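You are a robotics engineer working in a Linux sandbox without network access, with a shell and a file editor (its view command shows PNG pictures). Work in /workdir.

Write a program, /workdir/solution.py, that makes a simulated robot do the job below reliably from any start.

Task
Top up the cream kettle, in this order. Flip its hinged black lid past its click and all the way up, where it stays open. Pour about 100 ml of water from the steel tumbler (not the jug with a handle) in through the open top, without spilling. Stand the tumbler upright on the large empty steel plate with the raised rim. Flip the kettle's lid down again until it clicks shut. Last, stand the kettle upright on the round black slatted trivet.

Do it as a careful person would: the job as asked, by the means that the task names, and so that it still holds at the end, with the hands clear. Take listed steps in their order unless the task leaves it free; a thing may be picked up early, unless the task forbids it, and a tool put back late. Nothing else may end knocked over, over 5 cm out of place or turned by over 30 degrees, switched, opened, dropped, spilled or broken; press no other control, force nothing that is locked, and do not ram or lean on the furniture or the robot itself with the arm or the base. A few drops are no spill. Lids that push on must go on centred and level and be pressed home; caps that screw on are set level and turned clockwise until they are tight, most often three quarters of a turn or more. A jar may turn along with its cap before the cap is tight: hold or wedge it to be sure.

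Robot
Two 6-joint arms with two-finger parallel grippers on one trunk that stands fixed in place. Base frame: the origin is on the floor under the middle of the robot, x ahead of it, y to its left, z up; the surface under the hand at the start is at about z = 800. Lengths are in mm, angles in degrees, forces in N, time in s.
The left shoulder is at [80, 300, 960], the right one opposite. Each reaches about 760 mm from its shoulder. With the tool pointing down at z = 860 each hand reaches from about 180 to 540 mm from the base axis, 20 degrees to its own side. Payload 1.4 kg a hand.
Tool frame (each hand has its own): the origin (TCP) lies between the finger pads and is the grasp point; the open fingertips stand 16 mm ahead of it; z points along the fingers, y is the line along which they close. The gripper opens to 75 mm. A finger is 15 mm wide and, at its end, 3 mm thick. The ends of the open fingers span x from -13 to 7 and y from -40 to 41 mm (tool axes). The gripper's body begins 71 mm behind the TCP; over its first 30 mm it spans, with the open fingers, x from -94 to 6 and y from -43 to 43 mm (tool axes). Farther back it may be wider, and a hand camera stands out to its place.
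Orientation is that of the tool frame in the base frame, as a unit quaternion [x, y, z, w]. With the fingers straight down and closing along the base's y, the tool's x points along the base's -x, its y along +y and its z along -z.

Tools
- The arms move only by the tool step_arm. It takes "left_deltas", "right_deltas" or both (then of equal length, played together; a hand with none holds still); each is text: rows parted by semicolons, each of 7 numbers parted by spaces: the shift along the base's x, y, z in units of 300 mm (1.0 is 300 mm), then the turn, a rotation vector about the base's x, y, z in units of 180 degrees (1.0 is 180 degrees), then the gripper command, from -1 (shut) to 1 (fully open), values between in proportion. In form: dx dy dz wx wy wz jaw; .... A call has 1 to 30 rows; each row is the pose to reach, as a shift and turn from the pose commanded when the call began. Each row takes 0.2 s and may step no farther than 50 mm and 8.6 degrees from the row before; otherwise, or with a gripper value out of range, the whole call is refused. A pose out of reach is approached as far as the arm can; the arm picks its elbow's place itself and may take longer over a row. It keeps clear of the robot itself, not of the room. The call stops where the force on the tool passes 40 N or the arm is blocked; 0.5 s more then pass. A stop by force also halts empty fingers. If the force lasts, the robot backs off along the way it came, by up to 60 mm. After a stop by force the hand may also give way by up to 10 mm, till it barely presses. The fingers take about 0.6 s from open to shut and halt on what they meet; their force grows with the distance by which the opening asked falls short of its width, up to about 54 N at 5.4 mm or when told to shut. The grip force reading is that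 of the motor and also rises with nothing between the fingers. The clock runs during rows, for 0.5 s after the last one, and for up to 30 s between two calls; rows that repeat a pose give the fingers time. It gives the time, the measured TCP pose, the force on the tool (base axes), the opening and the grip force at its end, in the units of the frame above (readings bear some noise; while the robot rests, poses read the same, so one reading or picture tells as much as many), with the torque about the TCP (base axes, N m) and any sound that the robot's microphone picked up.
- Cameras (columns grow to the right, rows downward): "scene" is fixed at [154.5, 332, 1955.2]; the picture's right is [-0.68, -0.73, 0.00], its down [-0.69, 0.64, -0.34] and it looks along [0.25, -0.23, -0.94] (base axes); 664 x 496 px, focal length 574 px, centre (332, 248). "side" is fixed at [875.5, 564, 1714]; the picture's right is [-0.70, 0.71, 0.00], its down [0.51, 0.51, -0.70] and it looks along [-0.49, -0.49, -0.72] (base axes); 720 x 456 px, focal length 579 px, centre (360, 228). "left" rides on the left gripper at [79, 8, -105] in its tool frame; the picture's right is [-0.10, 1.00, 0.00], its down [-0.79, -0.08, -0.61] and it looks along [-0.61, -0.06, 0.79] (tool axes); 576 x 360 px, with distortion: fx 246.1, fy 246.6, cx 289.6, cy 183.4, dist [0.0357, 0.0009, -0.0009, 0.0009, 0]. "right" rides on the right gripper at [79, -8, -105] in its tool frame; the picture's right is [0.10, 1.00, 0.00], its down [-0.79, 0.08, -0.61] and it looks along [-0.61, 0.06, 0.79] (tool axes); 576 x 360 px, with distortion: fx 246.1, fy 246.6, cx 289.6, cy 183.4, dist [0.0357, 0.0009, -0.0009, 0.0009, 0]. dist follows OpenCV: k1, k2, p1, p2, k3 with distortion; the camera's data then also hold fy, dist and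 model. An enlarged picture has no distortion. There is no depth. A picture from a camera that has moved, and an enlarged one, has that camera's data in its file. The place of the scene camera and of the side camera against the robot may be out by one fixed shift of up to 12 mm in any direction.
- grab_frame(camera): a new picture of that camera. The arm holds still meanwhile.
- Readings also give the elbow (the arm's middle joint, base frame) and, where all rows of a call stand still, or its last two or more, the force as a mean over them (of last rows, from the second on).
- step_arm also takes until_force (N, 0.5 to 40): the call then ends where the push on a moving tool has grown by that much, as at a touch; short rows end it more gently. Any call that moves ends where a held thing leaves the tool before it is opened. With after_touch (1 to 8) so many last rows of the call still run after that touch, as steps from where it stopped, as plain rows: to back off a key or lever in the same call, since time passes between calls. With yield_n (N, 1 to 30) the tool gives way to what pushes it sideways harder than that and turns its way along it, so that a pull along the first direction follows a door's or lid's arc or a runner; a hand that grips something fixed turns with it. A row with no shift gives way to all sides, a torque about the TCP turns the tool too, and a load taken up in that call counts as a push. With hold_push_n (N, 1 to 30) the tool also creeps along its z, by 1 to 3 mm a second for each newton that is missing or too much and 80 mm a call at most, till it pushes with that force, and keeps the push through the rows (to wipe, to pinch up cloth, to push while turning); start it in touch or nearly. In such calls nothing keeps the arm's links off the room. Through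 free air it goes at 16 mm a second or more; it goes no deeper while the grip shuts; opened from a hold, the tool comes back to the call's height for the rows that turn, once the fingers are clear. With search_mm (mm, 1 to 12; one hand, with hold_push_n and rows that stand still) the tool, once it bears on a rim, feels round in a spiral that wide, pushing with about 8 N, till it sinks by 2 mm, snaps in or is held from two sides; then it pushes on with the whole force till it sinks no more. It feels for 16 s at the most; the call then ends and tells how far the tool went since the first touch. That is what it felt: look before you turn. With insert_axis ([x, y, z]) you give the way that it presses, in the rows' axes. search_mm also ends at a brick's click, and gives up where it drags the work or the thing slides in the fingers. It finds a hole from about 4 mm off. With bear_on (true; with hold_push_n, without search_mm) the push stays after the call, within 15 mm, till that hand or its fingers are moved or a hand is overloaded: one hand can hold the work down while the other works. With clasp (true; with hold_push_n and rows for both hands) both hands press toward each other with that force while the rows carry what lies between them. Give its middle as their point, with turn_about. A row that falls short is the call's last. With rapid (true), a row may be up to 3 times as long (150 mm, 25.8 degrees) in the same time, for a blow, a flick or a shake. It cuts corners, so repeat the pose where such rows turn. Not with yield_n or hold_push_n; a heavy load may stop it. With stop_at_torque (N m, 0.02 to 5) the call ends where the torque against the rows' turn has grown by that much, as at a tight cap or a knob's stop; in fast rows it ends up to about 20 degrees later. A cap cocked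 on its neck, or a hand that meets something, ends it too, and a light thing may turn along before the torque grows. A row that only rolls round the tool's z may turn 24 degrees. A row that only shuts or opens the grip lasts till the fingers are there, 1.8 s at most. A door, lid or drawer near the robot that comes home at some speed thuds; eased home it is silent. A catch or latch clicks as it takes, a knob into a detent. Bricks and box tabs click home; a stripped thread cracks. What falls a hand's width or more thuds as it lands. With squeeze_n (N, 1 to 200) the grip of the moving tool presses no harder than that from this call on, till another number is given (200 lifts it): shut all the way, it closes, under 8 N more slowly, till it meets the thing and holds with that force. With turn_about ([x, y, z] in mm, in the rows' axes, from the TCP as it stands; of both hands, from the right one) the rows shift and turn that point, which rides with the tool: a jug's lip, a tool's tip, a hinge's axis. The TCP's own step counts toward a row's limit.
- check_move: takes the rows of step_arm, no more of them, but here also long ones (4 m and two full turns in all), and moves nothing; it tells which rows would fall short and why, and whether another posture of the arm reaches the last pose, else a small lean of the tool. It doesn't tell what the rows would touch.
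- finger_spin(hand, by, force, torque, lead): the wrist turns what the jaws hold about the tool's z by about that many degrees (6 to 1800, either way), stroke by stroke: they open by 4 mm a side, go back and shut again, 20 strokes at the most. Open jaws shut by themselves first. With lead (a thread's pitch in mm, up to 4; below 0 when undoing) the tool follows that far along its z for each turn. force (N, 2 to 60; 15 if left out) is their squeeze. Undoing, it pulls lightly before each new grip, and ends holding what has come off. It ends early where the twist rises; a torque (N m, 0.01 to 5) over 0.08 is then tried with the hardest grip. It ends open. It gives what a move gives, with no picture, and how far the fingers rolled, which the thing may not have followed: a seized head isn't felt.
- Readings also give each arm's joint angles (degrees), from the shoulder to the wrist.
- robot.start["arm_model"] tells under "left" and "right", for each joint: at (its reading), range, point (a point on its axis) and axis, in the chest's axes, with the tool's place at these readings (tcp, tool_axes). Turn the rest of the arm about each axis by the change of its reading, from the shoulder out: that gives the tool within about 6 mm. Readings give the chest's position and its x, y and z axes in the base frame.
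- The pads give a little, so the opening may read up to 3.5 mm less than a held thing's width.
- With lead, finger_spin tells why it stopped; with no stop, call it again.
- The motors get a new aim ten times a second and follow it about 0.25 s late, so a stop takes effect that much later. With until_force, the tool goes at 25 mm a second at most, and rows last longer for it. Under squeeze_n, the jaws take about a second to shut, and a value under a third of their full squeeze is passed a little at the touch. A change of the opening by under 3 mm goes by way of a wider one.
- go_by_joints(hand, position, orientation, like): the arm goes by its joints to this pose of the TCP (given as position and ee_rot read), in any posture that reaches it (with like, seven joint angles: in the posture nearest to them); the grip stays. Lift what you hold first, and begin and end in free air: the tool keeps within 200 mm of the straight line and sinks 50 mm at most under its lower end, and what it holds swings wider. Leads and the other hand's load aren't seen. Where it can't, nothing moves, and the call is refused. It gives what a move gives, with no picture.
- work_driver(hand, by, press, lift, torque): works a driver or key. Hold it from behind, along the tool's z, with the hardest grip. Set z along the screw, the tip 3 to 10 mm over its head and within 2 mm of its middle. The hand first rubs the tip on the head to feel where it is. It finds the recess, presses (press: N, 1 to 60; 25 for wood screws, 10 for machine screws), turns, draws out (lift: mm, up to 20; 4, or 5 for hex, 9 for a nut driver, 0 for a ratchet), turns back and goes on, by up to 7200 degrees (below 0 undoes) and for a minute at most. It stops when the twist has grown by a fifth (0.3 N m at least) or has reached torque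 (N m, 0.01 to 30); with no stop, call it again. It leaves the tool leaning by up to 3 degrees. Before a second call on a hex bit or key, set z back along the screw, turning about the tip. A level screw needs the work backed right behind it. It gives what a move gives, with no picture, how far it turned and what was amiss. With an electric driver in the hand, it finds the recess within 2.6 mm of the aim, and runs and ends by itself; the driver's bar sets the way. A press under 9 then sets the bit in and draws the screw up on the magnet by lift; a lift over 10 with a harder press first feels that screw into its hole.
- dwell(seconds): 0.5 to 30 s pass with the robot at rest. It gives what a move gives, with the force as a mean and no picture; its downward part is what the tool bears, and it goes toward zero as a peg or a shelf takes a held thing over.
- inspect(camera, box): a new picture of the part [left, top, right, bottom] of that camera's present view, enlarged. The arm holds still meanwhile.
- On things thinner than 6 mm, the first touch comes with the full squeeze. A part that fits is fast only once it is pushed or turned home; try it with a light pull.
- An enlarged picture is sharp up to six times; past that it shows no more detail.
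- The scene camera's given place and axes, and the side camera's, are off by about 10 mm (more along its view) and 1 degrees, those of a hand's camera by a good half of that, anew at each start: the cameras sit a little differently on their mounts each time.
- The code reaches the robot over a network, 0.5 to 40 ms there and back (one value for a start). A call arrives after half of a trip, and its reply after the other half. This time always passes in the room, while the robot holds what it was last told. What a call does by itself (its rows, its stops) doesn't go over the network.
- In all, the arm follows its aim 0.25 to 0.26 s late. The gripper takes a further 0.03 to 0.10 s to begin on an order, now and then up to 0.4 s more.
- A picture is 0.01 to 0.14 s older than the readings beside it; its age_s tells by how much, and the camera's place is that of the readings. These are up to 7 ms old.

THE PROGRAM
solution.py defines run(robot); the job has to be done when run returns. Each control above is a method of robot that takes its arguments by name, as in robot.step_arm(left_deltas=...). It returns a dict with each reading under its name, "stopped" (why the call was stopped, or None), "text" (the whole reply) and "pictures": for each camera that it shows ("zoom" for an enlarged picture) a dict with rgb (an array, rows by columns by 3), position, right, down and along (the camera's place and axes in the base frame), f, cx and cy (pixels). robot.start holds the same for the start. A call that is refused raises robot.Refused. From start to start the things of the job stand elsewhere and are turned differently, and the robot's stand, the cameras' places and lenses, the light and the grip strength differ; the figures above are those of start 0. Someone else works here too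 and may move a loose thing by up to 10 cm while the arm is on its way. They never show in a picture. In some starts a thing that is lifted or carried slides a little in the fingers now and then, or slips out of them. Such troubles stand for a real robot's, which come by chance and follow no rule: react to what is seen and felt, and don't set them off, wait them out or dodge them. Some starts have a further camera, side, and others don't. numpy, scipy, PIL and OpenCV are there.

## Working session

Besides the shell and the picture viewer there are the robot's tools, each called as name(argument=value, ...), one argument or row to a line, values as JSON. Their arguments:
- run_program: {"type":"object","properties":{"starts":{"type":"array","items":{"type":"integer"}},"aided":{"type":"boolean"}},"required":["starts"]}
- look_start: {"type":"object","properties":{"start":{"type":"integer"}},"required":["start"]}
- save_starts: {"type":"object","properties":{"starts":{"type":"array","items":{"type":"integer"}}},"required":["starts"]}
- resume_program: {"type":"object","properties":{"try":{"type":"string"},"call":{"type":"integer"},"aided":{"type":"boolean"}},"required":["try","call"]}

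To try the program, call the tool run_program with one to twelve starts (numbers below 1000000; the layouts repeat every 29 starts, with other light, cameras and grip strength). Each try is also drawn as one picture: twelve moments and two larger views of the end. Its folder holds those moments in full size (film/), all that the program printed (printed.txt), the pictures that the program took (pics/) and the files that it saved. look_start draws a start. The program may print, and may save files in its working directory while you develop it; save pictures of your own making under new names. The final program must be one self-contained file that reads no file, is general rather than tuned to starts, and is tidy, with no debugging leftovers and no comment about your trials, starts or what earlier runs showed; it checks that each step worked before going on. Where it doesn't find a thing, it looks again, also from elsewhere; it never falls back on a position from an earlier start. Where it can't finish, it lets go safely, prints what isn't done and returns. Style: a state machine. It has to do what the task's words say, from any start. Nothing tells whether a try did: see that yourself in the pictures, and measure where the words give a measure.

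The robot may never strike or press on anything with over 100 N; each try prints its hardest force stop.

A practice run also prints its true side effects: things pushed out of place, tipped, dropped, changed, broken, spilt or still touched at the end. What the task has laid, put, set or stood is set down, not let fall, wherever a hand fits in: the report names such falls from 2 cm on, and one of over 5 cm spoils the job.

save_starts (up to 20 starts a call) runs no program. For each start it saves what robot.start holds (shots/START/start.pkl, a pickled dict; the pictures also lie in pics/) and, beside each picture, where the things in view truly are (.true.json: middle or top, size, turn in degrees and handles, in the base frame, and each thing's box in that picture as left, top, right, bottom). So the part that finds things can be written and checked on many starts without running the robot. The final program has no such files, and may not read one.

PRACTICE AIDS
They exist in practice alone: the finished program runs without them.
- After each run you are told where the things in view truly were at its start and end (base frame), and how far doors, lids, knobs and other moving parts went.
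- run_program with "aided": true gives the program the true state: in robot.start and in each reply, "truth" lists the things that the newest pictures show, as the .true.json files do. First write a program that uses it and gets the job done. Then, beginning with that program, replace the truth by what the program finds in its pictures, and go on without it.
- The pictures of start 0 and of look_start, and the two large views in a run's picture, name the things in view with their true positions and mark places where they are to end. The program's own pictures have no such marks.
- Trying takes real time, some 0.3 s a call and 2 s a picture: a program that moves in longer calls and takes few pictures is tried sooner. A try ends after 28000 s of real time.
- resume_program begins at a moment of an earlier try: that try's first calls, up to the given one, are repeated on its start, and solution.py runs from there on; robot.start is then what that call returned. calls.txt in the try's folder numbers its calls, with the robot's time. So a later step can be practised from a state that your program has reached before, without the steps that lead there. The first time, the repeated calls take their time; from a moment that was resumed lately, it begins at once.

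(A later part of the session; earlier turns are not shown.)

```bash
cd /workdir && cat src/k_job.py | head -420
```

```text
# ---------------------------------------------------------------- the job

class Job:
    """A state machine: each state is a method that does one step, checks it and gives the next state.

    After each step the hands are parked, and assess looks at how things stand and picks the next one.
    """

    MOST_TROUBLES = 10
    MOST_STATES = 90

    def __init__(self, robot):
        self.robot = robot
        self.arms = [Arm(robot, name) for name in ("left", "right")]
        self.room = Room(self.arms)
        self.eyes = Eyes(robot, self.room)
        self.grasp = None       # the grasp under way
        self.turn = 0.0         # by how much the kettle is to be turned
        self.detour = None      # where the kettle is to stand for pouring, if it stands out of reach
        self.spot = None        # the pose in which the kettle is to be set down
        self.seat = None        # the hand's pose on the handle, in the kettle's frame
        self.weak_side = 0 * Z  # toward where the trivet would tip
        self.hold = None        # the grasp of the tumbler, in its own frame
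        self.water = None       # millilitres in the tumbler before pouring
        self.lost = set()       # things that were searched for in vain
        self.pours = self.regrips = 0
        self.surveyed = self.calibrated = self.poured = self.latched = False

    def run(self):
        state, troubles = self.survey, 0
        for _ in range(self.MOST_STATES):
            note("=====", state.__name__)  #D
            try:
                state = state()
            except (Trouble, self.robot.Refused) as trouble:
                print(f"{state.__name__}: {trouble}")
                note("TROUBLE", trouble)  #D
                troubles += 1
                state = self.recover
            if state is None:
                return
            if troubles > self.MOST_TROUBLES:
                break
        self.give_up()

    # ---- moves that the states share

    @property
    def pourer(self):
        return min(self.arms, key=lambda arm: length(self.room.poses["plate"].p - arm.base))

    def travel(self, arm, goal, speed=180.0):
        arm.follow(self.room.route(arm, goal), speed)

    def approach(self, arm, goal, name, speed=180.0):
        """Travel to a pose by a thing, and see shortly before and on arrival that the thing is still there."""
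        corners = [arm.pose, *self.room.route(arm, goal)]
        way = [pose for a, b in zip(corners, corners[1:]) for pose in steps_between(a, b, 15)]
        halt = next(k for k, pose in enumerate(way) if length(pose.p - goal.p) < 70)
        for part in (way[:halt], way[halt:]):
            if part:
                arm.follow(part, speed)
                self.eyes.confirm(name)

    def park(self):
        for arm in self.arms:
            if span(arm.pose, arm.park) > 60:
                self.travel(arm, arm.park)
            arm.error = arm.offsets

    def lookouts(self, arm, point):
        """Take an arm to each of some poses from which its camera sees a point."""
        for aside, pitch, roll in ((-30, 46, 45), (0, 62, 0), (22, 50, -45)):
            azimuth = bearing(point - arm.base) + aside * arm.side
            pose = Pose(point - 240 * heading(azimuth) + 260 * Z, tool(azimuth, pitch, roll * arm.side))
            if arm.margin(pose) > 3 and self.room.clearance(arm, pose) > 25:
                self.travel(arm, pose)
                yield pose

    def locate(self, name):
        """Find a thing from overhead, or failing that with the hands' cameras."""
        self.lost.discard(name)
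        if self.eyes.check(name):
            return
        for arm in self.arms:
            middle = np.array([540.0, 150.0 * arm.side, COUNTER + 110])
            found = any(self.eyes.find(name) or self.eyes.find(name, arm) for _ in self.lookouts(arm, middle))
            self.park()
            if found:
                return
        self.lost.add(name)
        raise Trouble(f"the {name} is not found standing anywhere")

    def take(self, grasp, squeeze=200):
        """Bring the open fingers round a thing, after a close look at it, and shut them."""
        arm = grasp.arm
        note("plan", best_plan.kept[0], arm.name, round(best_plan.kept[1]), "margin", round(min(c.margin() for c in best_plan.kept[2])), "clear", round(min(c.clearance() for c in best_plan.kept[2])))  #D
        arm.jaw = 75.0
        self.approach(arm, grasp.near, grasp.name)
        self.eyes.sight(grasp)
        arm.jaw = grasp.gap
        arm.follow([grasp.near], 50)
        self.grasp = grasp
        arm.creep(grasp.near, grasp.pose)
        arm.settle(grasp.pose, 3.0, 1)
        note_pose("at", grasp.name, self.room.poses[grasp.name])  #D
        if length(arm.pose.p - grasp.pose.p) > 8:
            raise Trouble(f"the fingers did not get round the {grasp.name}")
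        arm.set_jaw(0, squeeze)
        note_pose("gripped", grasp.name, self.room.poses[grasp.name]); grasp.name == "tumbler" and note_shot(self, "grip", arm)  #D
        self.check_hold()

    def check_hold(self):
        if not self.grasp.holds():
            raise Trouble(f"the {self.grasp.name} is not between the fingers")

    def see_tumbler(self):
        return self.eyes.see_tumbler(self.hold.arm, tumbler_load(self.hold).pose)

    def carries(self, name):
        return self.grasp and self.grasp.name == name and self.grasp.arm.load and self.grasp.holds()

    def let_go(self, like=None, ease=True):
        """Open the fingers and draw back the way that a grasp comes in."""
        grasp, arm = like or self.grasp, self.grasp.arm
        if ease:
            arm.relax()
        arm.load = None
        arm.set_jaw(grasp.gap)
        self.grasp = None
        arm.creep(arm.pose, arm.reachable(arm.pose @ grasp.pose.inverse() @ grasp.near), (0.4, 1.0), 70)
        note_pose("let go", grasp.name, self.room.poses[grasp.name])  #D

    def leave_handle(self):
        """Take the lower finger out of the handle's loop. On the way it lowers a kettle that stands tipped."""
        arm, room = self.grasp.arm, self.room
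        arm.relax()
        arm.load = None
        for _ in range(3):
            dip = nose_dip(room.poses["kettle"])
            flat = room.resting("kettle", dipped(room.poses["kettle"], -dip)) if dip else room.poses["kettle"]
            self.grasp = handle_grasp(arm, arm.reachable(flat @ self.seat))
            if span(arm.pose, self.grasp.pose) > 22:
                arm.set_jaw(42)
                arm.follow([arm.reachable(Pose(dipped(flat, angle)(self.seat.p), self.grasp.pose.R))
                            for angle in np.linspace(dip, 0, 4)[1:]], 45)
                arm.settle(self.grasp.pose, 5.0, 1)
                note_pose("righted", "kettle", flat)  #D
            room.poses["kettle"] = flat
            self.let_go(ease=False)
            if not self.eyes.check("kettle") or room.clearance(arm, arm.pose) > 6:
                return
        raise Trouble("the hand is not clear of the kettle")

    def free_hand(self):
        name = self.grasp.name
        if self.carries("kettle"):
            self.leave_handle()
        else:
            self.let_go()
            self.eyes.check(name)

    def set_down_tumbler(self, place):
        """Stand the tumbler on the plate, or back in its own place."""
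        arm = self.grasp.arm
        _, spot = plan_tumbler(self.room, self.hold, self.room.resting("tumbler", self.room.poses[place]).p)

        def above(height):
            return spot.shifted(height * Z) @ arm.load.pose.inverse()

        self.travel(arm, above(45), 130)
        self.check_hold()
        if place == "plate":
            self.eyes.confirm("plate")
        self.see_tumbler()
        arm.creep(above(45), above(4), (0.6, 1.0), 40)
        for depth in range(4, 40, 5):
            arm.follow([above(-depth)], 25, weight=0.0, from_aim=True)
            if arm.pose.p[2] > arm.aim.p[2]:
                break
        note_pose("set down", "tumbler", arm.pose @ arm.load.pose); note_shot(self, "down", arm)  #D
        self.room.poses["tumbler"] = self.room.resting("tumbler", arm.pose @ arm.load.pose)
        self.let_go()

    def toward_carry(self, foot):
        """The state that comes next in bringing the kettle to a place."""
        cost, self.turn = best_turn(self.room, lambda room: cost_of(plan_carry, room, foot), 6)
        note("carry cost", cost, "turn", self.turn)  #D
        if cost == np.inf:
            raise OutOfReach("no way was found to carry the kettle")
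        return self.turn_kettle if self.turn else self.take_kettle

    def toward_pour(self):
        """The state that comes next in getting ready to pour."""
        room, arm = self.room, self.pourer
        if room.lid > 10:
            if work_cost(room, arm) == np.inf:
                return self.shut_lid
            return self.take_tumbler if room.lid > LID_OPEN - 4 else self.open_lid
        if self.detour is None:
            cost, self.turn = best_turn(room, lambda trial: work_cost(trial, arm), 12)
            other_cost, place = better_place(room, arm) if cost > 80 else (np.inf, None)
            note("work cost", cost, "turn", self.turn, other_cost, place)  #D
            if min(cost, other_cost) == np.inf:
                raise OutOfReach("no way was found to pour into the kettle")
            if cost <= other_cost + 70:
                return self.turn_kettle if self.turn else self.open_lid
            self.detour = place
        return self.toward_carry(self.detour)

    def kettle_goal(self):
        return self.room.poses["trivet"](TRIVET_TOP * Z) if self.detour is None else self.detour

    def balanced(self, spot):
        """A place on the trivet, shifted so that the kettle's weight rests on feet that stand on the counter."""
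        handle = spot.R[:, 0]
        return spot.shifted(-9 * self.weak_side - CENTRE_OF_MASS[0] * np.clip(self.weak_side @ handle, 0.3, 1) * handle)

    def undone(self):
        """The parts of the job that are still to do."""
        room = self.room
        steps = {"pour the water into the kettle": self.poured,
                 "stand the tumbler on the plate": room.bears("plate", 45),
                 "shut the lid": self.latched and room.lid < 10,
                 "stand the kettle on the trivet": room.bears("trivet", 45) and room.poses["kettle"].tilt < UPRIGHT}
        return [f"find the {name}" for name in sorted(self.lost)] + [step for step, done in steps.items() if not done]

    # ---- states

    def survey(self):
        for arm in self.arms:
            if arm.mount is None:
                arm.follow([Pose((*arm.pose.p[:2], max(arm.pose.p[2], COUNTER + 195)), arm.pose.R), arm.park], 180)
        for arm in self.arms:
            self.eyes.calibrate_mount(arm)
        self.eyes.survey()
        for name in SHAPES.keys() - self.room.poses.keys():
            self.locate(name)
        self.surveyed = True
        return self.calibrate

    def calibrate(self):
        for arm in self.arms:
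            sightings = []
            for _ in self.lookouts(arm, self.room.poses["kettle"].p):
                pose, support = self.eyes.camera_pose(arm, self.eyes.look(arm=arm))
                if support > self.eyes.SURE:
                    sightings.append((arm.q, pose))
            self.park()
            self.eyes.confirm("kettle")
            if not sightings:
                raise Trouble(f"the {arm.name} hand's camera does not show the things clearly")
            self.eyes.calibrate_joints(arm, sightings)
        self.calibrated = True
        return self.assess

    def assess(self):
        self.park()
        for name in SHAPES:
            self.locate(name)
        if not self.calibrated:
            return self.calibrate
        if not self.poured:
            return self.toward_pour()
        if not self.room.bears("plate", 45):
            return self.take_tumbler
        if not self.latched or self.room.lid > 10:
            return self.shut_lid
        kettle, goal = self.room.poses["kettle"], self.kettle_goal()
        miss = length((kettle.p - self.balanced(Pose(goal, kettle.R)).p)[:2])
        if not self.undone() and (miss < 22 or cost_of(plan_carry, self.room, goal) > 150):
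            return self.finish
        if not self.room.bears("trivet"):
            self.weak_side = self.eyes.weak_side()
        elif kettle.tilt > UPRIGHT and miss < 9:
            self.weak_side = self.weak_side + heading(bearing(kettle.R[:, 2]))
        note("weak side", self.weak_side)  #D
        return self.toward_carry(goal)

    def turn_kettle(self):
        _, way = plan_turn(self.room, self.turn)
        self.take(way[0])
        arm = way[0].arm
        arm.follow([grasp.pose for grasp in way[1:]], 130)
        turned = arm.pose @ way[0].pose.inverse() @ self.room.poses["kettle"]
        self.room.poses["kettle"] = self.room.resting("kettle", turned)
        self.let_go()
        return self.assess

    def open_lid(self):
        _, way = plan_lid(self.room, self.room.lid if self.room.lid > 6 else 0.0, LID_SWING)
        self.take(way[0], squeeze=12)
        self.room.lid, self.latched = LID_OPEN, False
        way[0].arm.follow([grasp.pose for grasp in way[1:]], 85)
        note_pose("swung", "kettle", self.room.poses["kettle"])  #D
        self.let_go(way[-1], ease=False)
        return self.assess

    def take_tumbler(self):
        arm, foot = self.pourer, self.room.poses["tumbler"].p
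        if not self.pours:
            self.water = self.eyes.water() or self.water or self.eyes.water(0.45)
        if self.water is None:
            raise Trouble("the water in the tumbler does not show")
        _, self.hold = plan_hold(self.room, arm, not self.poured)
        note("hold", self.hold.gap)  #D
        self.take(self.hold.placed(plan_tumbler(self.room, self.hold, foot)[1]), squeeze=30)
        arm.load = tumbler_load(self.hold)
        arm.follow([self.grasp.pose.shifted(45 * Z)], 45, weight=tumbler_weight(self.water - PORTION * self.poured))
        self.check_hold()
        if self.see_tumbler() > 9 + 3 * self.regrips:
            return self.regrip
        return self.place_tumbler if self.poured else self.pour

    def regrip(self):
        self.regrips += 1
        self.set_down_tumbler("tumbler")
        return self.assess

    def pour(self):
        arm = self.grasp.arm
        _, how = plan_pour(self.room, arm)
        note("pour", how, round(best_plan.kept[1]))  #D
        rest = self.water - PORTION
        ready, last = tilt_keeping(self.water) - 10, tilt_keeping(rest) + EXTRA_TILT * (1 + self.pours)

        def tilted(tilt):
            return pouring(self.room.poses["kettle"], arm, *how, tilt)

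        self.approach(arm, tilted(ready - 1), "kettle", 110)
        self.check_hold()
        if self.see_tumbler() == np.inf:
            return self.regrip
        arm.follow([tilted(ready)], 60)
        self.pours, self.poured = self.pours + 1, True
        for top_up in (False, True, True):
            # A slow tilt would let the water creep down the tumbler's outside.
            way = [tilted(tilt) for tilt in np.linspace(ready, last, 5)]
            arm.follow(way[1:], 130, tumbler_weight(rest), from_aim=top_up)
            arm.read(self.robot.dwell(seconds=2))
            note_pose("tilted", "tumbler", arm.pose @ arm.load.pose, ready, last); note_shot(self, "pour", arm)  #D
            arm.follow(way[-2::-1], 130, from_aim=True)
            self.check_hold()
            left = self.eyes.held_water(arm)
            if left is None or left < rest + 0.07 * PORTION:
                break
            last += min(0.85 * (tilt_keeping(rest) - tilt_keeping(left)), 4.0)
        return self.place_tumbler

    def place_tumbler(self):
        self.set_down_tumbler("plate")
        return self.check_pour

    def check_pour(self):
        self.park()
        self.locate("tumbler")
        left = self.eyes.water()
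        if left is not None:
            print(f"About {self.water - left:.0f} ml have been poured.")
        self.poured = left is None or self.water - left > 0.8 * PORTION or self.pours > 2
        return self.assess

    def shut_lid(self):
        _, way = plan_lid(self.room, self.room.lid, 0.0)
        self.take(way[0], squeeze=12)
        arm, self.room.lid = way[0].arm, 0.0
        sounds = arm.follow([grasp.pose for grasp in way[1:]], 85)
        for depth in (10, 25, 45):
            sounds += arm.follow([way[-1].pose.shifted(-depth * Z)], 40, from_aim=True)
            if "click" in sounds:
                break
        note_pose("shut", "kettle", self.room.poses["kettle"], sounds)  #D
        self.latched = "click" in sounds or arm.pose.p[2] - way[-1].pose.p[2] < 2 and self.grasp.holds()
        self.let_go(way[-1])
        return self.assess

    def take_kettle(self):
        _, (grasp, self.spot) = plan_carry(self.room, self.kettle_goal())
        self.seat = self.room.poses["kettle"].inverse() @ grasp.pose
        self.take(grasp)
        self.eyes.check("kettle")
        note("seat", self.room.poses["kettle"].inverse()(grasp.arm.pose.p) - self.seat.p)  #D
        if length(self.room.poses["kettle"](self.seat.p) - grasp.arm.pose.p) > 9 + 3 * self.regrips:
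            self.regrips += 1
            raise Trouble("the handle does not lie deep in the fingers")
        return self.carry_kettle

    def carry_kettle(self):
        """The arm sags so far under the kettle that it cannot pause in the air, so each hop is one move.

        A kettle that has swivelled in the grip is carried on as it hangs, and then lowered on its base.
        """
        arm, room = self.grasp.arm, self.room
        for _ in range(4):
            if not self.eyes.check("trivet"):
                self.eyes.doubt("trivet", "scene")
            kettle, there = room.poses["kettle"], Pose(self.kettle_goal(), self.spot.R)
            dip, grip = nose_dip(kettle), kettle.inverse() @ arm.pose
            here, there = dipped(kettle, -dip), self.balanced(there) if self.detour is None else there
            miss = length((there.p - here.p)[:2])
            note("miss", there.p - here.p, "dip", dip)  #D
            if miss < (6 + dip / 2 if self.detour is None else 20) and (dip or here.tilt < UPRIGHT):
                break
            up, over, down = (dipped(pose, dip) @ grip
                              for pose in (raised(room.resting("kettle", here)), raised(there), there))
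            arm.load = kettle_load(grip.inverse(), 0.0)
            if arm.margin(over) < 2:
                raise OutOfReach("the trivet is out of reach with this grip")
            arm.relax()
            arm.follow([arm.aim], weight=5.0, from_aim=True)
            room.poses["kettle"] = there
            arm.send(arm.leg([up], 8, KETTLE_WEIGHT) + arm.leg([over], min(int(miss / 20) + 4, 11), KETTLE_WEIGHT)
                     + arm.leg([down], 11, 3.0))
            note_pose("hop", "kettle", arm.pose @ arm.load.pose, "gap", arm.gap)  #D
            self.check_hold()
            if not self.eyes.see_kettle(arm):
                raise Trouble("the kettle does not show")
        self.detour = None
        self.leave_handle()
        return self.assess
```

```bash
cd /workdir && sed -n 420,460p src/k_job.py; cat dev/cover.py; cat dev/build.sh; cat dev/ed.py; cat dev/py; cat src/j_water.py; grep -n "def held_water" -A32 src/i_eyes.py
```

```text
        return self.assess

    def recover(self):
        """After a trouble: see where things are, then go on with a tumbler that is still held, or free the hand."""
        seen = all([self.carries(name) or self.eyes.check(name) for name in list(self.room.poses)])
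        if self.carries("tumbler"):
            if seen and self.poured:
                return self.place_tumbler
            if seen and self.room.lid > LID_OPEN - 10 and cost_of(plan_pour, self.room, self.grasp.arm) < 100:
                return self.pour
            return self.regrip
        if self.grasp:
            self.free_hand()
        return self.assess if self.surveyed else self.survey

    def finish(self):
        if self.undone():
            print("Not done:", "; ".join(self.undone()))
        else:
            print("The kettle is topped up and stands on the trivet; the tumbler stands on the plate.")

    def give_up(self):
        for _ in range(3):
            try:
                if self.carries("tumbler"):
                    self.set_down_tumbler("tumbler")
                elif self.grasp:
                    self.free_hand()
                self.park()
                break
            except (Trouble, self.robot.Refused) as trouble:
                print(f"give_up: {trouble}")
        self.finish()


def run(robot):
    Job(robot).run()
from lib import *
def setup(s):
    rng=np.random.default_rng(s)
    st=start(s%29); T=truth(s%29); arms=[Arm(Fake(st),n) for n in('left','right')]
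    for a in arms: a.q=a.solve(a.park)
    room=Room(arms); room.poses={n:true_pose(T,n) for n in SHAPES}
    if s>=29: room.poses['kettle']=standing(*room.poses['kettle'].p[:2],rng.uniform(-180,180))
    return room,arms
if __name__=='__main__':
  for s in map(int,sys.argv[1:]):
    room,arms=setup(s); K=room.poses['kettle']; t0=time.time()
    print(s,K.p[:2],' '.join('%d:%.0f'%(y,work_cost(room,standing(*K.p[:2],y),arms[0])) for y in range(-160,80,15)).replace('inf','-'),'%.0fs'%(time.time()-t0))
#!/bin/bash
# build.sh          : practice build with logging
# build.sh final    : the tidy program
# build.sh FILE     : practice build with FILE's run()
cd /workdir
if [ "$1" = final ]; then cat src/*.py | grep -v '#D$' > solution.py
else cat src/*.py $1 dev/prelude.py > solution.py; fi
python3 -m py_compile solution.py && rm -rf __pycache__ && wc -l solution.py
def sub(f,*pairs):
    p='/workdir/src/'+f.removesuffix('.py')+'.py'; s=open(p).read()
    for a,b in zip(pairs[::2],pairs[1::2]):
        assert s.count(a)==1,(f,a,s.count(a)); s=s.replace(a,b)
    open(p,'w').write(s)
def cut(f,a,b,new):
    p='/workdir/src/'+f.removesuffix('.py')+'.py'; s=open(p).read(); i=s.index(a); j=s.index(b,i+1) if b else len(s)
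    open(p,'w').write(s[:i]+new+s[j:])
#!/bin/bash
OMP_NUM_THREADS=1 OPENBLAS_NUM_THREADS=1 PYTHONPATH=/workdir/dev:$PYTHONPATH exec python3 "$@"
# ---------------------------------------------------------------- water

PORTION = 100.0
EXTRA_TILT = 2.7    # degrees of tilt for the water that banks up behind the lip


def water_volume(level, tilt=0.0):
    """Millilitres in the tumbler when, so tilted, the water stands at a level on its low side."""
    z = np.arange(3.25, TUMBLER_HEIGHT, 0.5)
    r = inner_radius(z)
    reach = (inner_radius(level) + (z - level) / max(np.tan(np.radians(tilt)), 0.007)) / r
    angle = np.arccos(np.clip(reach, -1, 1))
    return np.sum(r ** 2 * (angle - np.sin(angle) * np.cos(angle))) * 0.5 / 1000


def tumbler_weight(volume):
    return 0.8 + volume / 100


def inner_radius(z):
    return np.interp(z, (4, 95), (26.0, 35.1))


def tilt_keeping(volume):
    """The tilt at which so much water just stays in the tumbler."""
    tilts = np.arange(88.0, 0, -2)
    return np.interp(volume, [water_volume(TUMBLER_HEIGHT, tilt) for tilt in tilts], tilts)


def water_edges(tumbler, levels):
    """For levels on the tumbler's axis, the lines along which the water meets the wall, in the tumbler's frame."""
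    around = circles([(1, 0)], 120)
    z = levels[:, None]
    for _ in range(3):
        z = levels[:, None] - inner_radius(z) * (around @ tumbler.R[2]) / tumbler.R[2, 2]
    return inner_radius(z)[..., None] * around + z[..., None] * Z


def read_water(view, tumbler, play=0.0):
    """Millilitres in the tumbler, and how clearly the water's edge shows (1 at most).

    The water is bluer than the steel, which tells its edge from reflections. The tumbler's place
    may be off by some play; then most of the edge has to be in view.
    """
    edges, eye = water_edges(tumbler, np.arange(8, 90, 0.5)), tumbler.inverse()(view.pose.p)
    to_rim = (TUMBLER_HEIGHT - edges[..., 2:]) / (eye[2] - edges[..., 2:])
    shown = (length((edges + to_rim * (eye - edges))[..., :2]) < 34) & (eye[2] > TUMBLER_HEIGHT)
    blueing = view.slope[..., 2::3] - 0.75 * view.slope[..., 0::3]

    def clearness(shift):
        uv = view.project(tumbler(edges + shift))
        inward = (sample(blueing, uv) * unit(uv.mean(1, keepdims=True) - uv)).sum(2)
        return (np.tanh(inward / view.grain) * shown).mean(1) / np.maximum(shown.mean(1), 0.9 if play else 0.17)

    scores = ndimage.gaussian_filter1d([clearness(shift) for shift in grid(play, 0.5)], 1.0).max(0)
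    note("levels", [(8 + i / 2, round(float(scores[i]), 2)) for i in np.argsort(-scores).tolist() if scores[i] == scores[max(i - 5, 0):i + 6].max()][:4])  #D
    return water_volume(edges[scores.argmax(), :, 2].max(), tumbler.tilt), scores.max()
142:    def held_water(self, arm):
143-        """Millilitres in the tumbler that a hand holds, or None if that does not show or the tumbler has slid."""
144-        view = self.picture(arm.name, arm.mount)
145-        pose, slide, support = fit_held(view, arm.load.pose, fingers(arm.gap) + PALM)
146-        volume, clearness = read_water(view.from_pose(arm.pose @ arm.mount), arm.pose @ pose, 3.0)
147-        note("held water", volume, clearness, "slide", slide, "sup", support)  #D
148-        return volume if clearness > 0.6 and slide < 12 and support > self.SURE else None
149-
150-    def weak_side(self):
151-        """The sum of the directions in which the trivet lacks a foot on the counter."""
152-        pose = self.room.poses["trivet"]
153-        view = self.look(pose(circles([(125, 0)])[0]))
154-        outer = np.sign(pose.p[1] - self.room.poses["kettle"].p[1]) * Y
155-        return sum(hanging_feet(view, pose, self.room.placed("kettle"), (-X, outer)), 0 * Z)
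156-
157-    def calibrate_mount(self, arm):
158-        """Find where a hand's camera sits, from the outlines of the fingers."""
159-        given = arm.first_reading.inverse() @ self.frames[arm.name].pose
160-        shots = []
161-        for gap in (20, 75):
162-            arm.set_jaw(gap)
163-            tips = fingers(75).points
164-            shots.append((self.picture(arm.name, given, tips[tips[:, 2] > -40]), fingers(arm.gap), PALM))
165-        arm.mount = self.fit_mount(given, shots)
166-
167-    def fit_mount(self, given, shots):
168-        def scene(x):
169-            return [(view.from_pose(given.nudged(x)), shape, cover) for view, shape, cover in shots]
170-
171-        x, support = fit(scene, [*-best_shift(shots, 28), 0, 0, 0], [4] * 3 + [0.2] * 3,
172-                         (4, 3, 2, 1.5, 1, 0.7, 0.5), np.zeros(6))
173-        note("mount", x, support * 100); note_fit("mount", scene(x)[1:])  #D
174-        if support.min() < self.SURE:
```

```bash
cd /workdir && ls; ls runs 2>/dev/null | tail -5; cat dev/lg; dev/lg 050 2>/dev/null | grep -n -i "2011" | head
```

```text
dev
pics
runs
shots
solution.py
src
start0
049_start1011
050_start2002
050_start2011
050_start2023
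050_start2026
#!/bin/bash
# lg RUN [pattern] [width]: the log without moves; RUN is a prefix (024) or an exact folder (024_start1)
ds=/workdir/runs/$1; [ -d $ds ] || ds=$(ls -d /workdir/runs/$1*)
for d in $ds; do echo "## $(basename $d)"; grep -vE "   mv " $d/log.txt | grep -E "${2:-.}" | sed -E 's/ +/ /g' | cut -c1-${3:-170}; grep -A30 Traceback $d/printed.txt | tail -6; done
228:## 050_start2011
```

```bash
cd /workdir && dev/lg 050_start2011 | head -80; cat dev/lib.py; sed -n 1,120p src/e_arm.py
```

```text
## 050_start2011
[0 0s] ===== survey
[6 10s] mount [-1.4 -2.1 -0.9 -0.2 -0. -0.2] [93.9 88.1]
[10 14s] mount [ 2.2 -4.2 3.1 0.2 -0.2 0.4] [93.4 95.5]
[12 14s] measure kettle [621.4 -30.3 800. -89.9 0. ] lid 0.0 sup 0.67 share 1.0 TRUE [620.3 -30.9 800. -90. 0. -0. ]
[13 14s] measure tumbler [496.1 165.5 800. 0. 0. ] lid 0.0 sup 0.91 share 1.0 TRUE [495. 165. 800. -67. 0.]
[14 14s] measure plate [570.1 347. 800. 0.3 0. ] lid 0.0 sup 0.86 share 1.0 TRUE [569. 346. 800. -93. 0.]
[15 14s] measure trivet [ 542.8 -295.7 800. 85.1 0. ] lid 0.0 sup 0.87 share 1.0 TRUE [ 541. -294. 800. -95. 0.]
[15 14s] survey [ 2.3 -5. -11.8 0.3 -0. -0.9] [84.8 67.9 90.2 86.1 88.2]
[15 14s] kettle [620.1 -29.4 800. -90.3 0. ] TRUE [620.3 -30.9 800. -90. 0. -0. ]
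[15 14s] tumbler [495.2 165.8 800. -0.2 0. ] TRUE [495. 165. 800. -67. 0.]
[15 14s] plate [568.8 346.8 800. -0.8 0. ] TRUE [569. 346. 800. -93. 0.]
[15 14s] trivet [ 541.7 -294. 800. 85. 0. ] TRUE [ 541. -294. 800. -95. 0.]
[15 14s] ===== calibrate
[17 32s] camera left [ 43.1 66. -26.3] [72.4]
[19 36s] camera left [ 19.8 42.9 -12.2] [74.1]
[21 41s] camera left [-2.1 -2.2 -0.1] [64.5]
[23 45s] measure kettle [620.2 -29.5 800. -90.2 0. ] lid 0.0 sup 0.69 share 1.0 TRUE [620.3 -30.9 800. -90. 0. -0. ]
[23 45s] offsets left [ 0.6 -0.1 -0. 3. 2.3 -1. 10.6 7. -2.1] rest [0.3 0.3 0.5 0.9 1.2 1.1]
[25 51s] camera right [ 7.3 -12.4 -6.1] [62.1]
[27 56s] camera right [-3.7 16.2 3.6] [68.6]
[29 60s] camera right [-5.3 18.8 2.8] [68.]
[31 64s] measure kettle [620.1 -29.6 800. -90.2 0. ] lid 0.0 sup 0.72 share 1.0 TRUE [620.3 -30.9 800. -90. 0. -0. ]
[31 64s] offsets right [-0.3 -0. -0. 0.8 1. -0.2 2. 4.4 0.4] rest [0.3 0.4 0.6 1. 1.4 0.8]
[31 64s] ===== assess
[32 64s] measure kettle [620.2 -29.5 800. -90.1 0. ] lid 0.0 sup 0.7 share 1.0 TRUE [620.3 -30.9 800. -90. 0. -0. ]
[33 64s] measure tumbler [495.2 165.8 800. -0.4 0. ] lid 0.0 sup 0.91 share 1.0 TRUE [495. 165. 800. -67. 0.]
[34 64s] measure plate [568.8 346.7 800. -0.7 0. ] lid 0.0 sup 0.9 share 1.0 TRUE [569. 346. 800. -93. 0.]
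[35 64s] measure trivet [ 541.7 -294. 800. 85. 0. ] lid 0.0 sup 0.87 share 1.0 TRUE [ 541. -294. 800. -95. 0.]
[35 64s] work cost 121.01 turn 0 48.99 [541.7 -29.5 800. ]
[35 64s] carry cost 119.46 turn -48
[35 64s] ===== turn_kettle
[35 64s] plan turn the kettle right 129 margin 4 clear 20
[37 101s] measure kettle [620.2 -29.5 800. -90.3 0. ] lid 0.0 sup 0.74 share 1.0 TRUE [620.3 -30.9 800. -90. 0. -0. ]
[39 104s] measure kettle [620.2 -29.6 800. -90.2 0. ] lid 0.0 sup 0.75 share 0.96 TRUE [620.3 -30.9 800. -90. 0. -0. ]
[40 104s] turned [79.1] 0.69 [-0.9 0.4 -1.8]
[40 104s] sight right kettle [ 0.3 -0.6 0.9] [79.1]
[45 113s] at kettle [620.2 -29.5 800. -90.1 0. ] TRUE [620.3 -30.9 800. -90. 0. -0. ]
[46 114s] gripped kettle [620.2 -29.5 800. -90.1 0. ] TRUE [620.3 -30.7 800. -90. 0. -0. ]
[51 121s] let go kettle [ 625.1 -29.3 800. -100.5 0. ] TRUE [ 620.2 -30.8 800. -100. 0. -0. ]
[51 121s] ===== assess
[53 125s] measure kettle [ 620. -29.4 800. -100. 0. ] lid 0.0 sup 0.68 share 1.0 TRUE [ 620.2 -30.8 800. -100. 0. -0. ]
[54 125s] measure tumbler [495.2 165.8 800. -0.5 0. ] lid 0.0 sup 0.91 share 1.0 TRUE [495. 165. 800. -67. 0.]
[55 125s] measure plate [568.8 346.8 800. -0.8 0. ] lid 0.0 sup 0.89 share 1.0 TRUE [569. 346. 800. -93. 0.]
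[56 125s] measure trivet [ 541.7 -294. 800. 85. 0. ] lid 0.0 sup 0.87 share 0.99 TRUE [ 541. -294. 800. -95. 0.]
[56 125s] carry cost 117.83 turn -42
[56 125s] ===== turn_kettle
[56 125s] TROUBLE no way was found to turn the kettle
[56 125s] ===== recover
[57 125s] measure kettle [620. -29.5 800. -99.9 0. ] lid 0.0 sup 0.69 share 1.0 TRUE [ 620.2 -30.8 800. -100. 0. -0. ]
[58 125s] measure tumbler [495.2 165.8 800. -0.5 0. ] lid 0.0 sup 0.91 share 1.0 TRUE [495. 165. 800. -67. 0.]
[59 125s] measure plate [568.8 346.7 800. -0.6 0. ] lid 0.0 sup 0.9 share 1.0 TRUE [569. 346. 800. -93. 0.]
[60 125s] measure trivet [ 541.7 -294. 800. 85. 0. ] lid 0.0 sup 0.88 share 0.99 TRUE [ 541. -294. 800. -95. 0.]
[60 125s] ===== assess
[61 125s] measure kettle [620. -29.5 800. -99.9 0. ] lid 0.0 sup 0.7 share 1.0 TRUE [ 620.2 -30.8 800. -100. 0. -0. ]
[62 125s] measure tumbler [495.2 165.8 800. -0.4 0. ] lid 0.0 sup 0.91 share 1.0 TRUE [495. 165. 800. -67. 0.]
[63 125s] measure plate [568.7 346.7 800. -0.8 0. ] lid 0.0 sup 0.9 share 1.0 TRUE [569. 346. 800. -93. 0.]
[64 125s] measure trivet [ 541.7 -294. 800. 85. 0. ] lid 0.0 sup 0.87 share 0.99 TRUE [ 541. -294. 800. -95. 0.]
[64 125s] carry cost 117.75 turn -42
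[64 125s] ===== turn_kettle
[64 125s] TROUBLE no way was found to turn the kettle
[64 125s] ===== recover
[65 125s] measure kettle [ 620. -29.4 800. -100. 0. ] lid 0.0 sup 0.68 share 1.0 TRUE [ 620.2 -30.8 800. -100. 0. -0. ]
[66 125s] measure tumbler [495.2 165.8 800. -0.4 0. ] lid 0.0 sup 0.91 share 1.0 TRUE [495. 165. 800. -67. 0.]
[67 125s] measure plate [568.8 346.7 800. -0.9 0. ] lid 0.0 sup 0.9 share 1.0 TRUE [569. 346. 800. -93. 0.]
[68 125s] measure trivet [ 541.7 -294. 800. 85. 0. ] lid 0.0 sup 0.88 share 0.99 TRUE [ 541. -294. 800. -95. 0.]
[68 125s] ===== assess
[69 125s] measure kettle [ 620. -29.5 800. -100. 0. ] lid 0.0 sup 0.69 share 1.0 TRUE [ 620.2 -30.8 800. -100. 0. -0. ]
[70 125s] measure tumbler [495.2 165.8 800. -0.5 0. ] lid 0.0 sup 0.9 share 1.0 TRUE [495. 165. 800. -67. 0.]
[71 125s] measure plate [568.8 346.7 800. -1. 0. ] lid 0.0 sup 0.9 share 1.0 TRUE [569. 346. 800. -93. 0.]
[72 125s] measure trivet [ 541.7 -294. 800. 85. 0. ] lid 0.0 sup 0.87 share 0.99 TRUE [ 541. -294. 800. -95. 0.]
[72 125s] carry cost 117.8 turn -42
[72 125s] ===== turn_kettle
[72 125s] TROUBLE no way was found to turn the kettle
[72 125s] ===== recover
[73 125s] measure kettle [ 620. -29.5 800. -100.1 0. ] lid 0.0 sup 0.69 share 1.0 TRUE [ 620.2 -30.8 800. -100. 0. -0. ]
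[74 125s] measure tumbler [495.2 165.8 800. -0.4 0. ] lid 0.0 sup 0.91 share 1.0 TRUE [495. 165. 800. -67. 0.]
[75 125s] measure plate [568.8 346.7 800. -0.9 0. ] lid 0.0 sup 0.89 share 1.0 TRUE [569. 346. 800. -93. 0.]
[76 125s] measure trivet [ 541.7 -294. 800. 85. 0. ] lid 0.0 sup 0.88 share 0.99 TRUE [ 541. -294. 800. -95. 0.]
[76 125s] ===== assess
import glob as _g, json, sys, time, os, pickle
for _f in sorted(_g.glob('/workdir/src/[a-y]_*.py')):
    exec(compile(open(_f).read(),_f,'exec'))
from common import truth, start
from sheet import sheet
np.set_printoptions(precision=1,suppress=True,linewidth=170)
def load(path):
    p=json.load(open(path.replace('.png','.json'))); p['rgb']=cv2.imread(path)[:,:,::-1]; return View(p)
def true_kettle(T):
    l=T['kettle lid']; k=T['kettle']
    P=[l['pivot'],k['handles'][0],k['centre']]; Q=[(60.7,0),(124.2,0),(30.2,0)]
    if abs(l['now'])<0.1: P+=[l['centre'],l['handles'][0]]; Q+=[(2.2,0),(-13.8,0)]
    yaw=np.degrees(np.arctan2(-l['axis'][0],l['axis'][1])); yaw+=0.5*wrap(k['yaw']-yaw)
    c=np.mean([np.array(p)-q[0]*heading(yaw) for p,q in zip(P,Q)],0)
    return standing(c[0],c[1],yaw,k['foot_top_z'][0])
def true_pose(T,n):
    if n=='kettle': return true_kettle(T)
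    t=T[{'tumbler':'steel tumbler','plate':'rimmed steel plate'}.get(n,n)]
    return standing(*t['centre'][:2],t['yaw'],t['foot_top_z'][0])
def draw(view,meshes,k=1,cover=None,count=900,gain=1.0):
    im=cv2.resize(view.rgb,None,fx=k,fy=k,interpolation=cv2.INTER_CUBIC)
    if gain!=1: im=(255*(im/255.)**(1/gain)).astype(np.uint8)
    for m in meshes if isinstance(meshes,(list,tuple)) else [meshes]:
        for u,v in (Outline(view,m,count,cover).uv+0.5)*k-0.5:
            im[int(round(v)),int(round(u))]=(0,255,0)
    return im
def nudge(pose,x): return Pose(pose.p+x[:3],rot(x[3:6])@pose.R)
def shift_align(view,mesh,px=150,blur=2.5):
    o=Outline(view,mesh,300); F=view.edge_field(blur)
    g=np.arange(-px,px+1,2.); D=np.stack(np.meshgrid(g,g),-1).reshape(-1,2)
    sc=o.agreement(F,o.uv[None]+D[:,None]); d=D[sc.argmax()]
    c=o.uv.mean(0); r=lambda uv: unit(view.pose.R@np.append((uv-view.centre)/view.f,1))
    return np.degrees(np.cross(r(c+d),r(c))),sc.max()
def data(s,tag=''): return [d for d in pickle.load(open(f'/workdir/runs/008_start{s}/data.pkl','rb')) if tag in d['tag']]
class Fake:
    def __init__(s,st): s.start=st
def note_move(*a): pass
def note(*a):
    if os.environ.get('V'): print(*a)
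def note_fit(*a): pass
def note_pose(*a): pass
def records(path):
    out=[]; f=open(path,'rb')
    while True:
        try: out.append(pickle.load(f))
        except EOFError: return out
def things(r):
    t=r.get('truth') or []; return {x['name']:x for x in (t['things'] if isinstance(t,dict) else t)}
def run_data(run):
    """call number -> dict(call, kw, reply, picture path, last readings, truth so far)"""
    d=f'/workdir/runs/{run}'; d=d if os.path.isdir(d) else sorted(_g.glob(d+'*'))[-1]; pics=[p for p in sorted(_g.glob(d+'/pics/*.png')) if '/000_' not in p]; out={}; T={}; last=None
    for n,c,kw,r in records(d+'/replies.pkl'):
        T={**T,**things(r)}
        if 'left_position' in r: last=r
        out[n]=dict(call=c,kw=kw,reply=r,read=last,truth=T,pic=pics.pop(0) if c in('grab_frame','inspect') and pics else None)
    return out
def read_pose(r,h): return Pose(r[h+'_position'],Rotation.from_quat(r[h+'_ee_rot']).as_matrix())
def kettle_points(T):
    l=T['kettle lid']; k=T['kettle']
    return np.array([l['pivot'],k['handles'][0],l['handles'][0],l['centre'],np.array(l['pivot'])+150*np.array(l['axis']),np.array(l['pivot'])-150*np.array(l['axis'])],float)
_KP=np.mean([true_kettle(truth(s)).inverse()(kettle_points(truth(s))) for s in range(12)],0)
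def full_kettle(T):
    P=kettle_points(T); R=Rotation.align_vectors(P-P.mean(0),_KP-_KP.mean(0))[0].as_matrix()
    return Pose(P.mean(0)-R@_KP.mean(0),R)
# ---------------------------------------------------------------- arms

JOINT_RANGE = np.array([(-140, 140), (-88, 118), (25, 175), (-88, 88), (-88, 88), (-118, 118)], float)
STIFFNESS = np.radians([80e3, 80e3, 80e3, 10e3, 10e3, 10e3])    # N mm to the degree
FRICTION = np.array([0.12, 0.25, 0.35, 0.32, 0.17, 0.17])       # degrees by which a joint trails
LOAD_FRICTION = 0.06
FINGER_CLOUD = cloud(skin(finger_shape()), 9)


def tool(azimuth, pitch, roll=0.0):
    """Axes of a hand that points along an azimuth and so far below level."""
    return rot(azimuth * Z) @ rot((90 + pitch) * Y) @ rot(roll * Z)


def backed(pose, distance):
    return pose.shifted(-distance * pose.R[:, 2])


def span(a, b):
    """Length of a move, with a turn counted as the way that a point 300 mm out goes."""
    return max(length(b.p - a.p), 5.3 * length(turn_of(b.R @ a.R.T)))


def steps_between(a, b, longest):
    count = int(span(a, b) / longest) + 1
    return [a.toward(b, (k + 1) / count) for k in range(count)]


def string_of_balls(a, b, radius, count):
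    return np.insert(np.linspace(a, b, count), 3, radius, 1)


@dataclass
class Load:
    """What a hand holds: its pose and its centre of mass in the tool frame, and the gap it leaves."""
    name: str
    pose: Pose
    centre: np.ndarray
    gap: float
    weight: float = 0.0


class Arm:
    """One arm. Its poses are true ones: readings corrected by joint offsets and a small shift."""

    def __init__(self, robot, name):
        self.robot, self.name = robot, name
        self.side = 1.0 if name == "left" else -1.0
        self.base = np.array([60.0, 300.0 * self.side, 960.0])
        self.park = Pose((245.0, 300.0 * self.side, 1080.0), tool(0, 40))
        self.error = self.offsets = np.zeros(9)
        self.lean = np.zeros(6)
        self.load = None
        self.mount = None
        self.jaw = 75.0
        self.read(robot.start)
        self.first_reading = self.reading
        self.aim = self.reading         # where the hand is meant to be
        self.command = self.reading     # the order for that, from which the next rows count
        self.sent = self.reading        # what the robot has been told in all, corrections included

    def holding(self, load):
        """This arm as it would be with a load, for planning."""
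        other = copy.copy(self)
        other.load, other.gap = load, load.gap
        return other

    def read(self, reply):
        self.reading = Pose(reply[self.name + "_position"],
                            Rotation.from_quat(reply[self.name + "_ee_rot"]).as_matrix())
        self.q = self.solve(self.reading)
        self.gap = reply[self.name + "_finger_gap"]

    def solve(self, pose):
        wrist = pose.p - 166.3 * pose.R[:, 2] - 44 * pose.R[:, 0] - self.base
        swing = np.arctan2(wrist[1], wrist[0])
        c, s = np.cos(swing), np.sin(swing)
        R = np.array([[c, s, 0], [-s, c, 0], [0, 0, 1]]) @ pose.R
        pitch = np.arctan2(-R[2, 2], R[0, 2]) + np.pi / 2
        out, up = np.hypot(wrist[0], wrist[1]) - 20 - 74 * np.sin(pitch), wrist[2] - 74 * np.cos(pitch)
        bend = np.arccos(np.clip((out ** 2 + up ** 2 - 264 ** 2 - 252.2 ** 2) / (2 * 264 * 252.2), -1, 1))
        shoulder = np.arctan2(out, up) - np.arctan2(252.2 * np.sin(bend), 264 + 252.2 * np.cos(bend))
        elbow = bend + np.radians(13.76)
        return np.degrees([swing, shoulder, elbow, pitch - shoulder - elbow,
                           -np.arcsin(np.clip(R[1, 2], -1, 1)), np.arctan2(R[1, 0], R[1, 1])])

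    def chain(self, q):
        """Places and axes of the joints, and the pose of the tool."""
        out, across = heading(q[0]), heading(q[0] + 90)
        pitches = np.radians([q[1], q[1] + q[2] - 13.76, q[1] + q[2] + q[3]])[:, None]
        links = np.sin(pitches) * out + np.cos(pitches) * Z
        places = np.cumsum([self.base, 20 * out, 264 * links[0], 252.2 * links[1], 74 * links[2], 0 * Z], 0)
        wrist = np.array([np.cross(across, links[2]), across, links[2]]).T
        R = wrist @ rot(q[4] * X) @ rot(q[5] * Z)
        axes = np.array([Z, across, across, across, wrist[:, 0], R[:, 2]])
        return places, axes, Pose(places[5] + 166.3 * R[:, 2] + 44 * R[:, 0], R)

    def true_pose(self, q, error):
        return self.chain(q + error[:6])[2].shifted(error[6:])

    @property
    def pose(self):
        return self.true_pose(self.q, self.error)

    def joints(self, pose):
        return self.solve(pose.shifted(-self.error[6:])) - self.error[:6]

    def sag(self, q, weight):
        """How far the joints give under the load."""
        if not weight:
            return np.zeros(6)
        places, axes, hand = self.chain(q)
        return weight * np.cross(axes, hand(self.load.centre) - places)[:, 2] / STIFFNESS

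    def margin(self, pose):
        """Degrees left to the nearest joint limit."""
        q = self.joints(pose)
        ends = np.array([q, q + self.sag(q, self.load.weight if self.load else 0)])
        return min((ends - JOINT_RANGE[:, 0]).min(), (JOINT_RANGE[:, 1] - ends).min())
```

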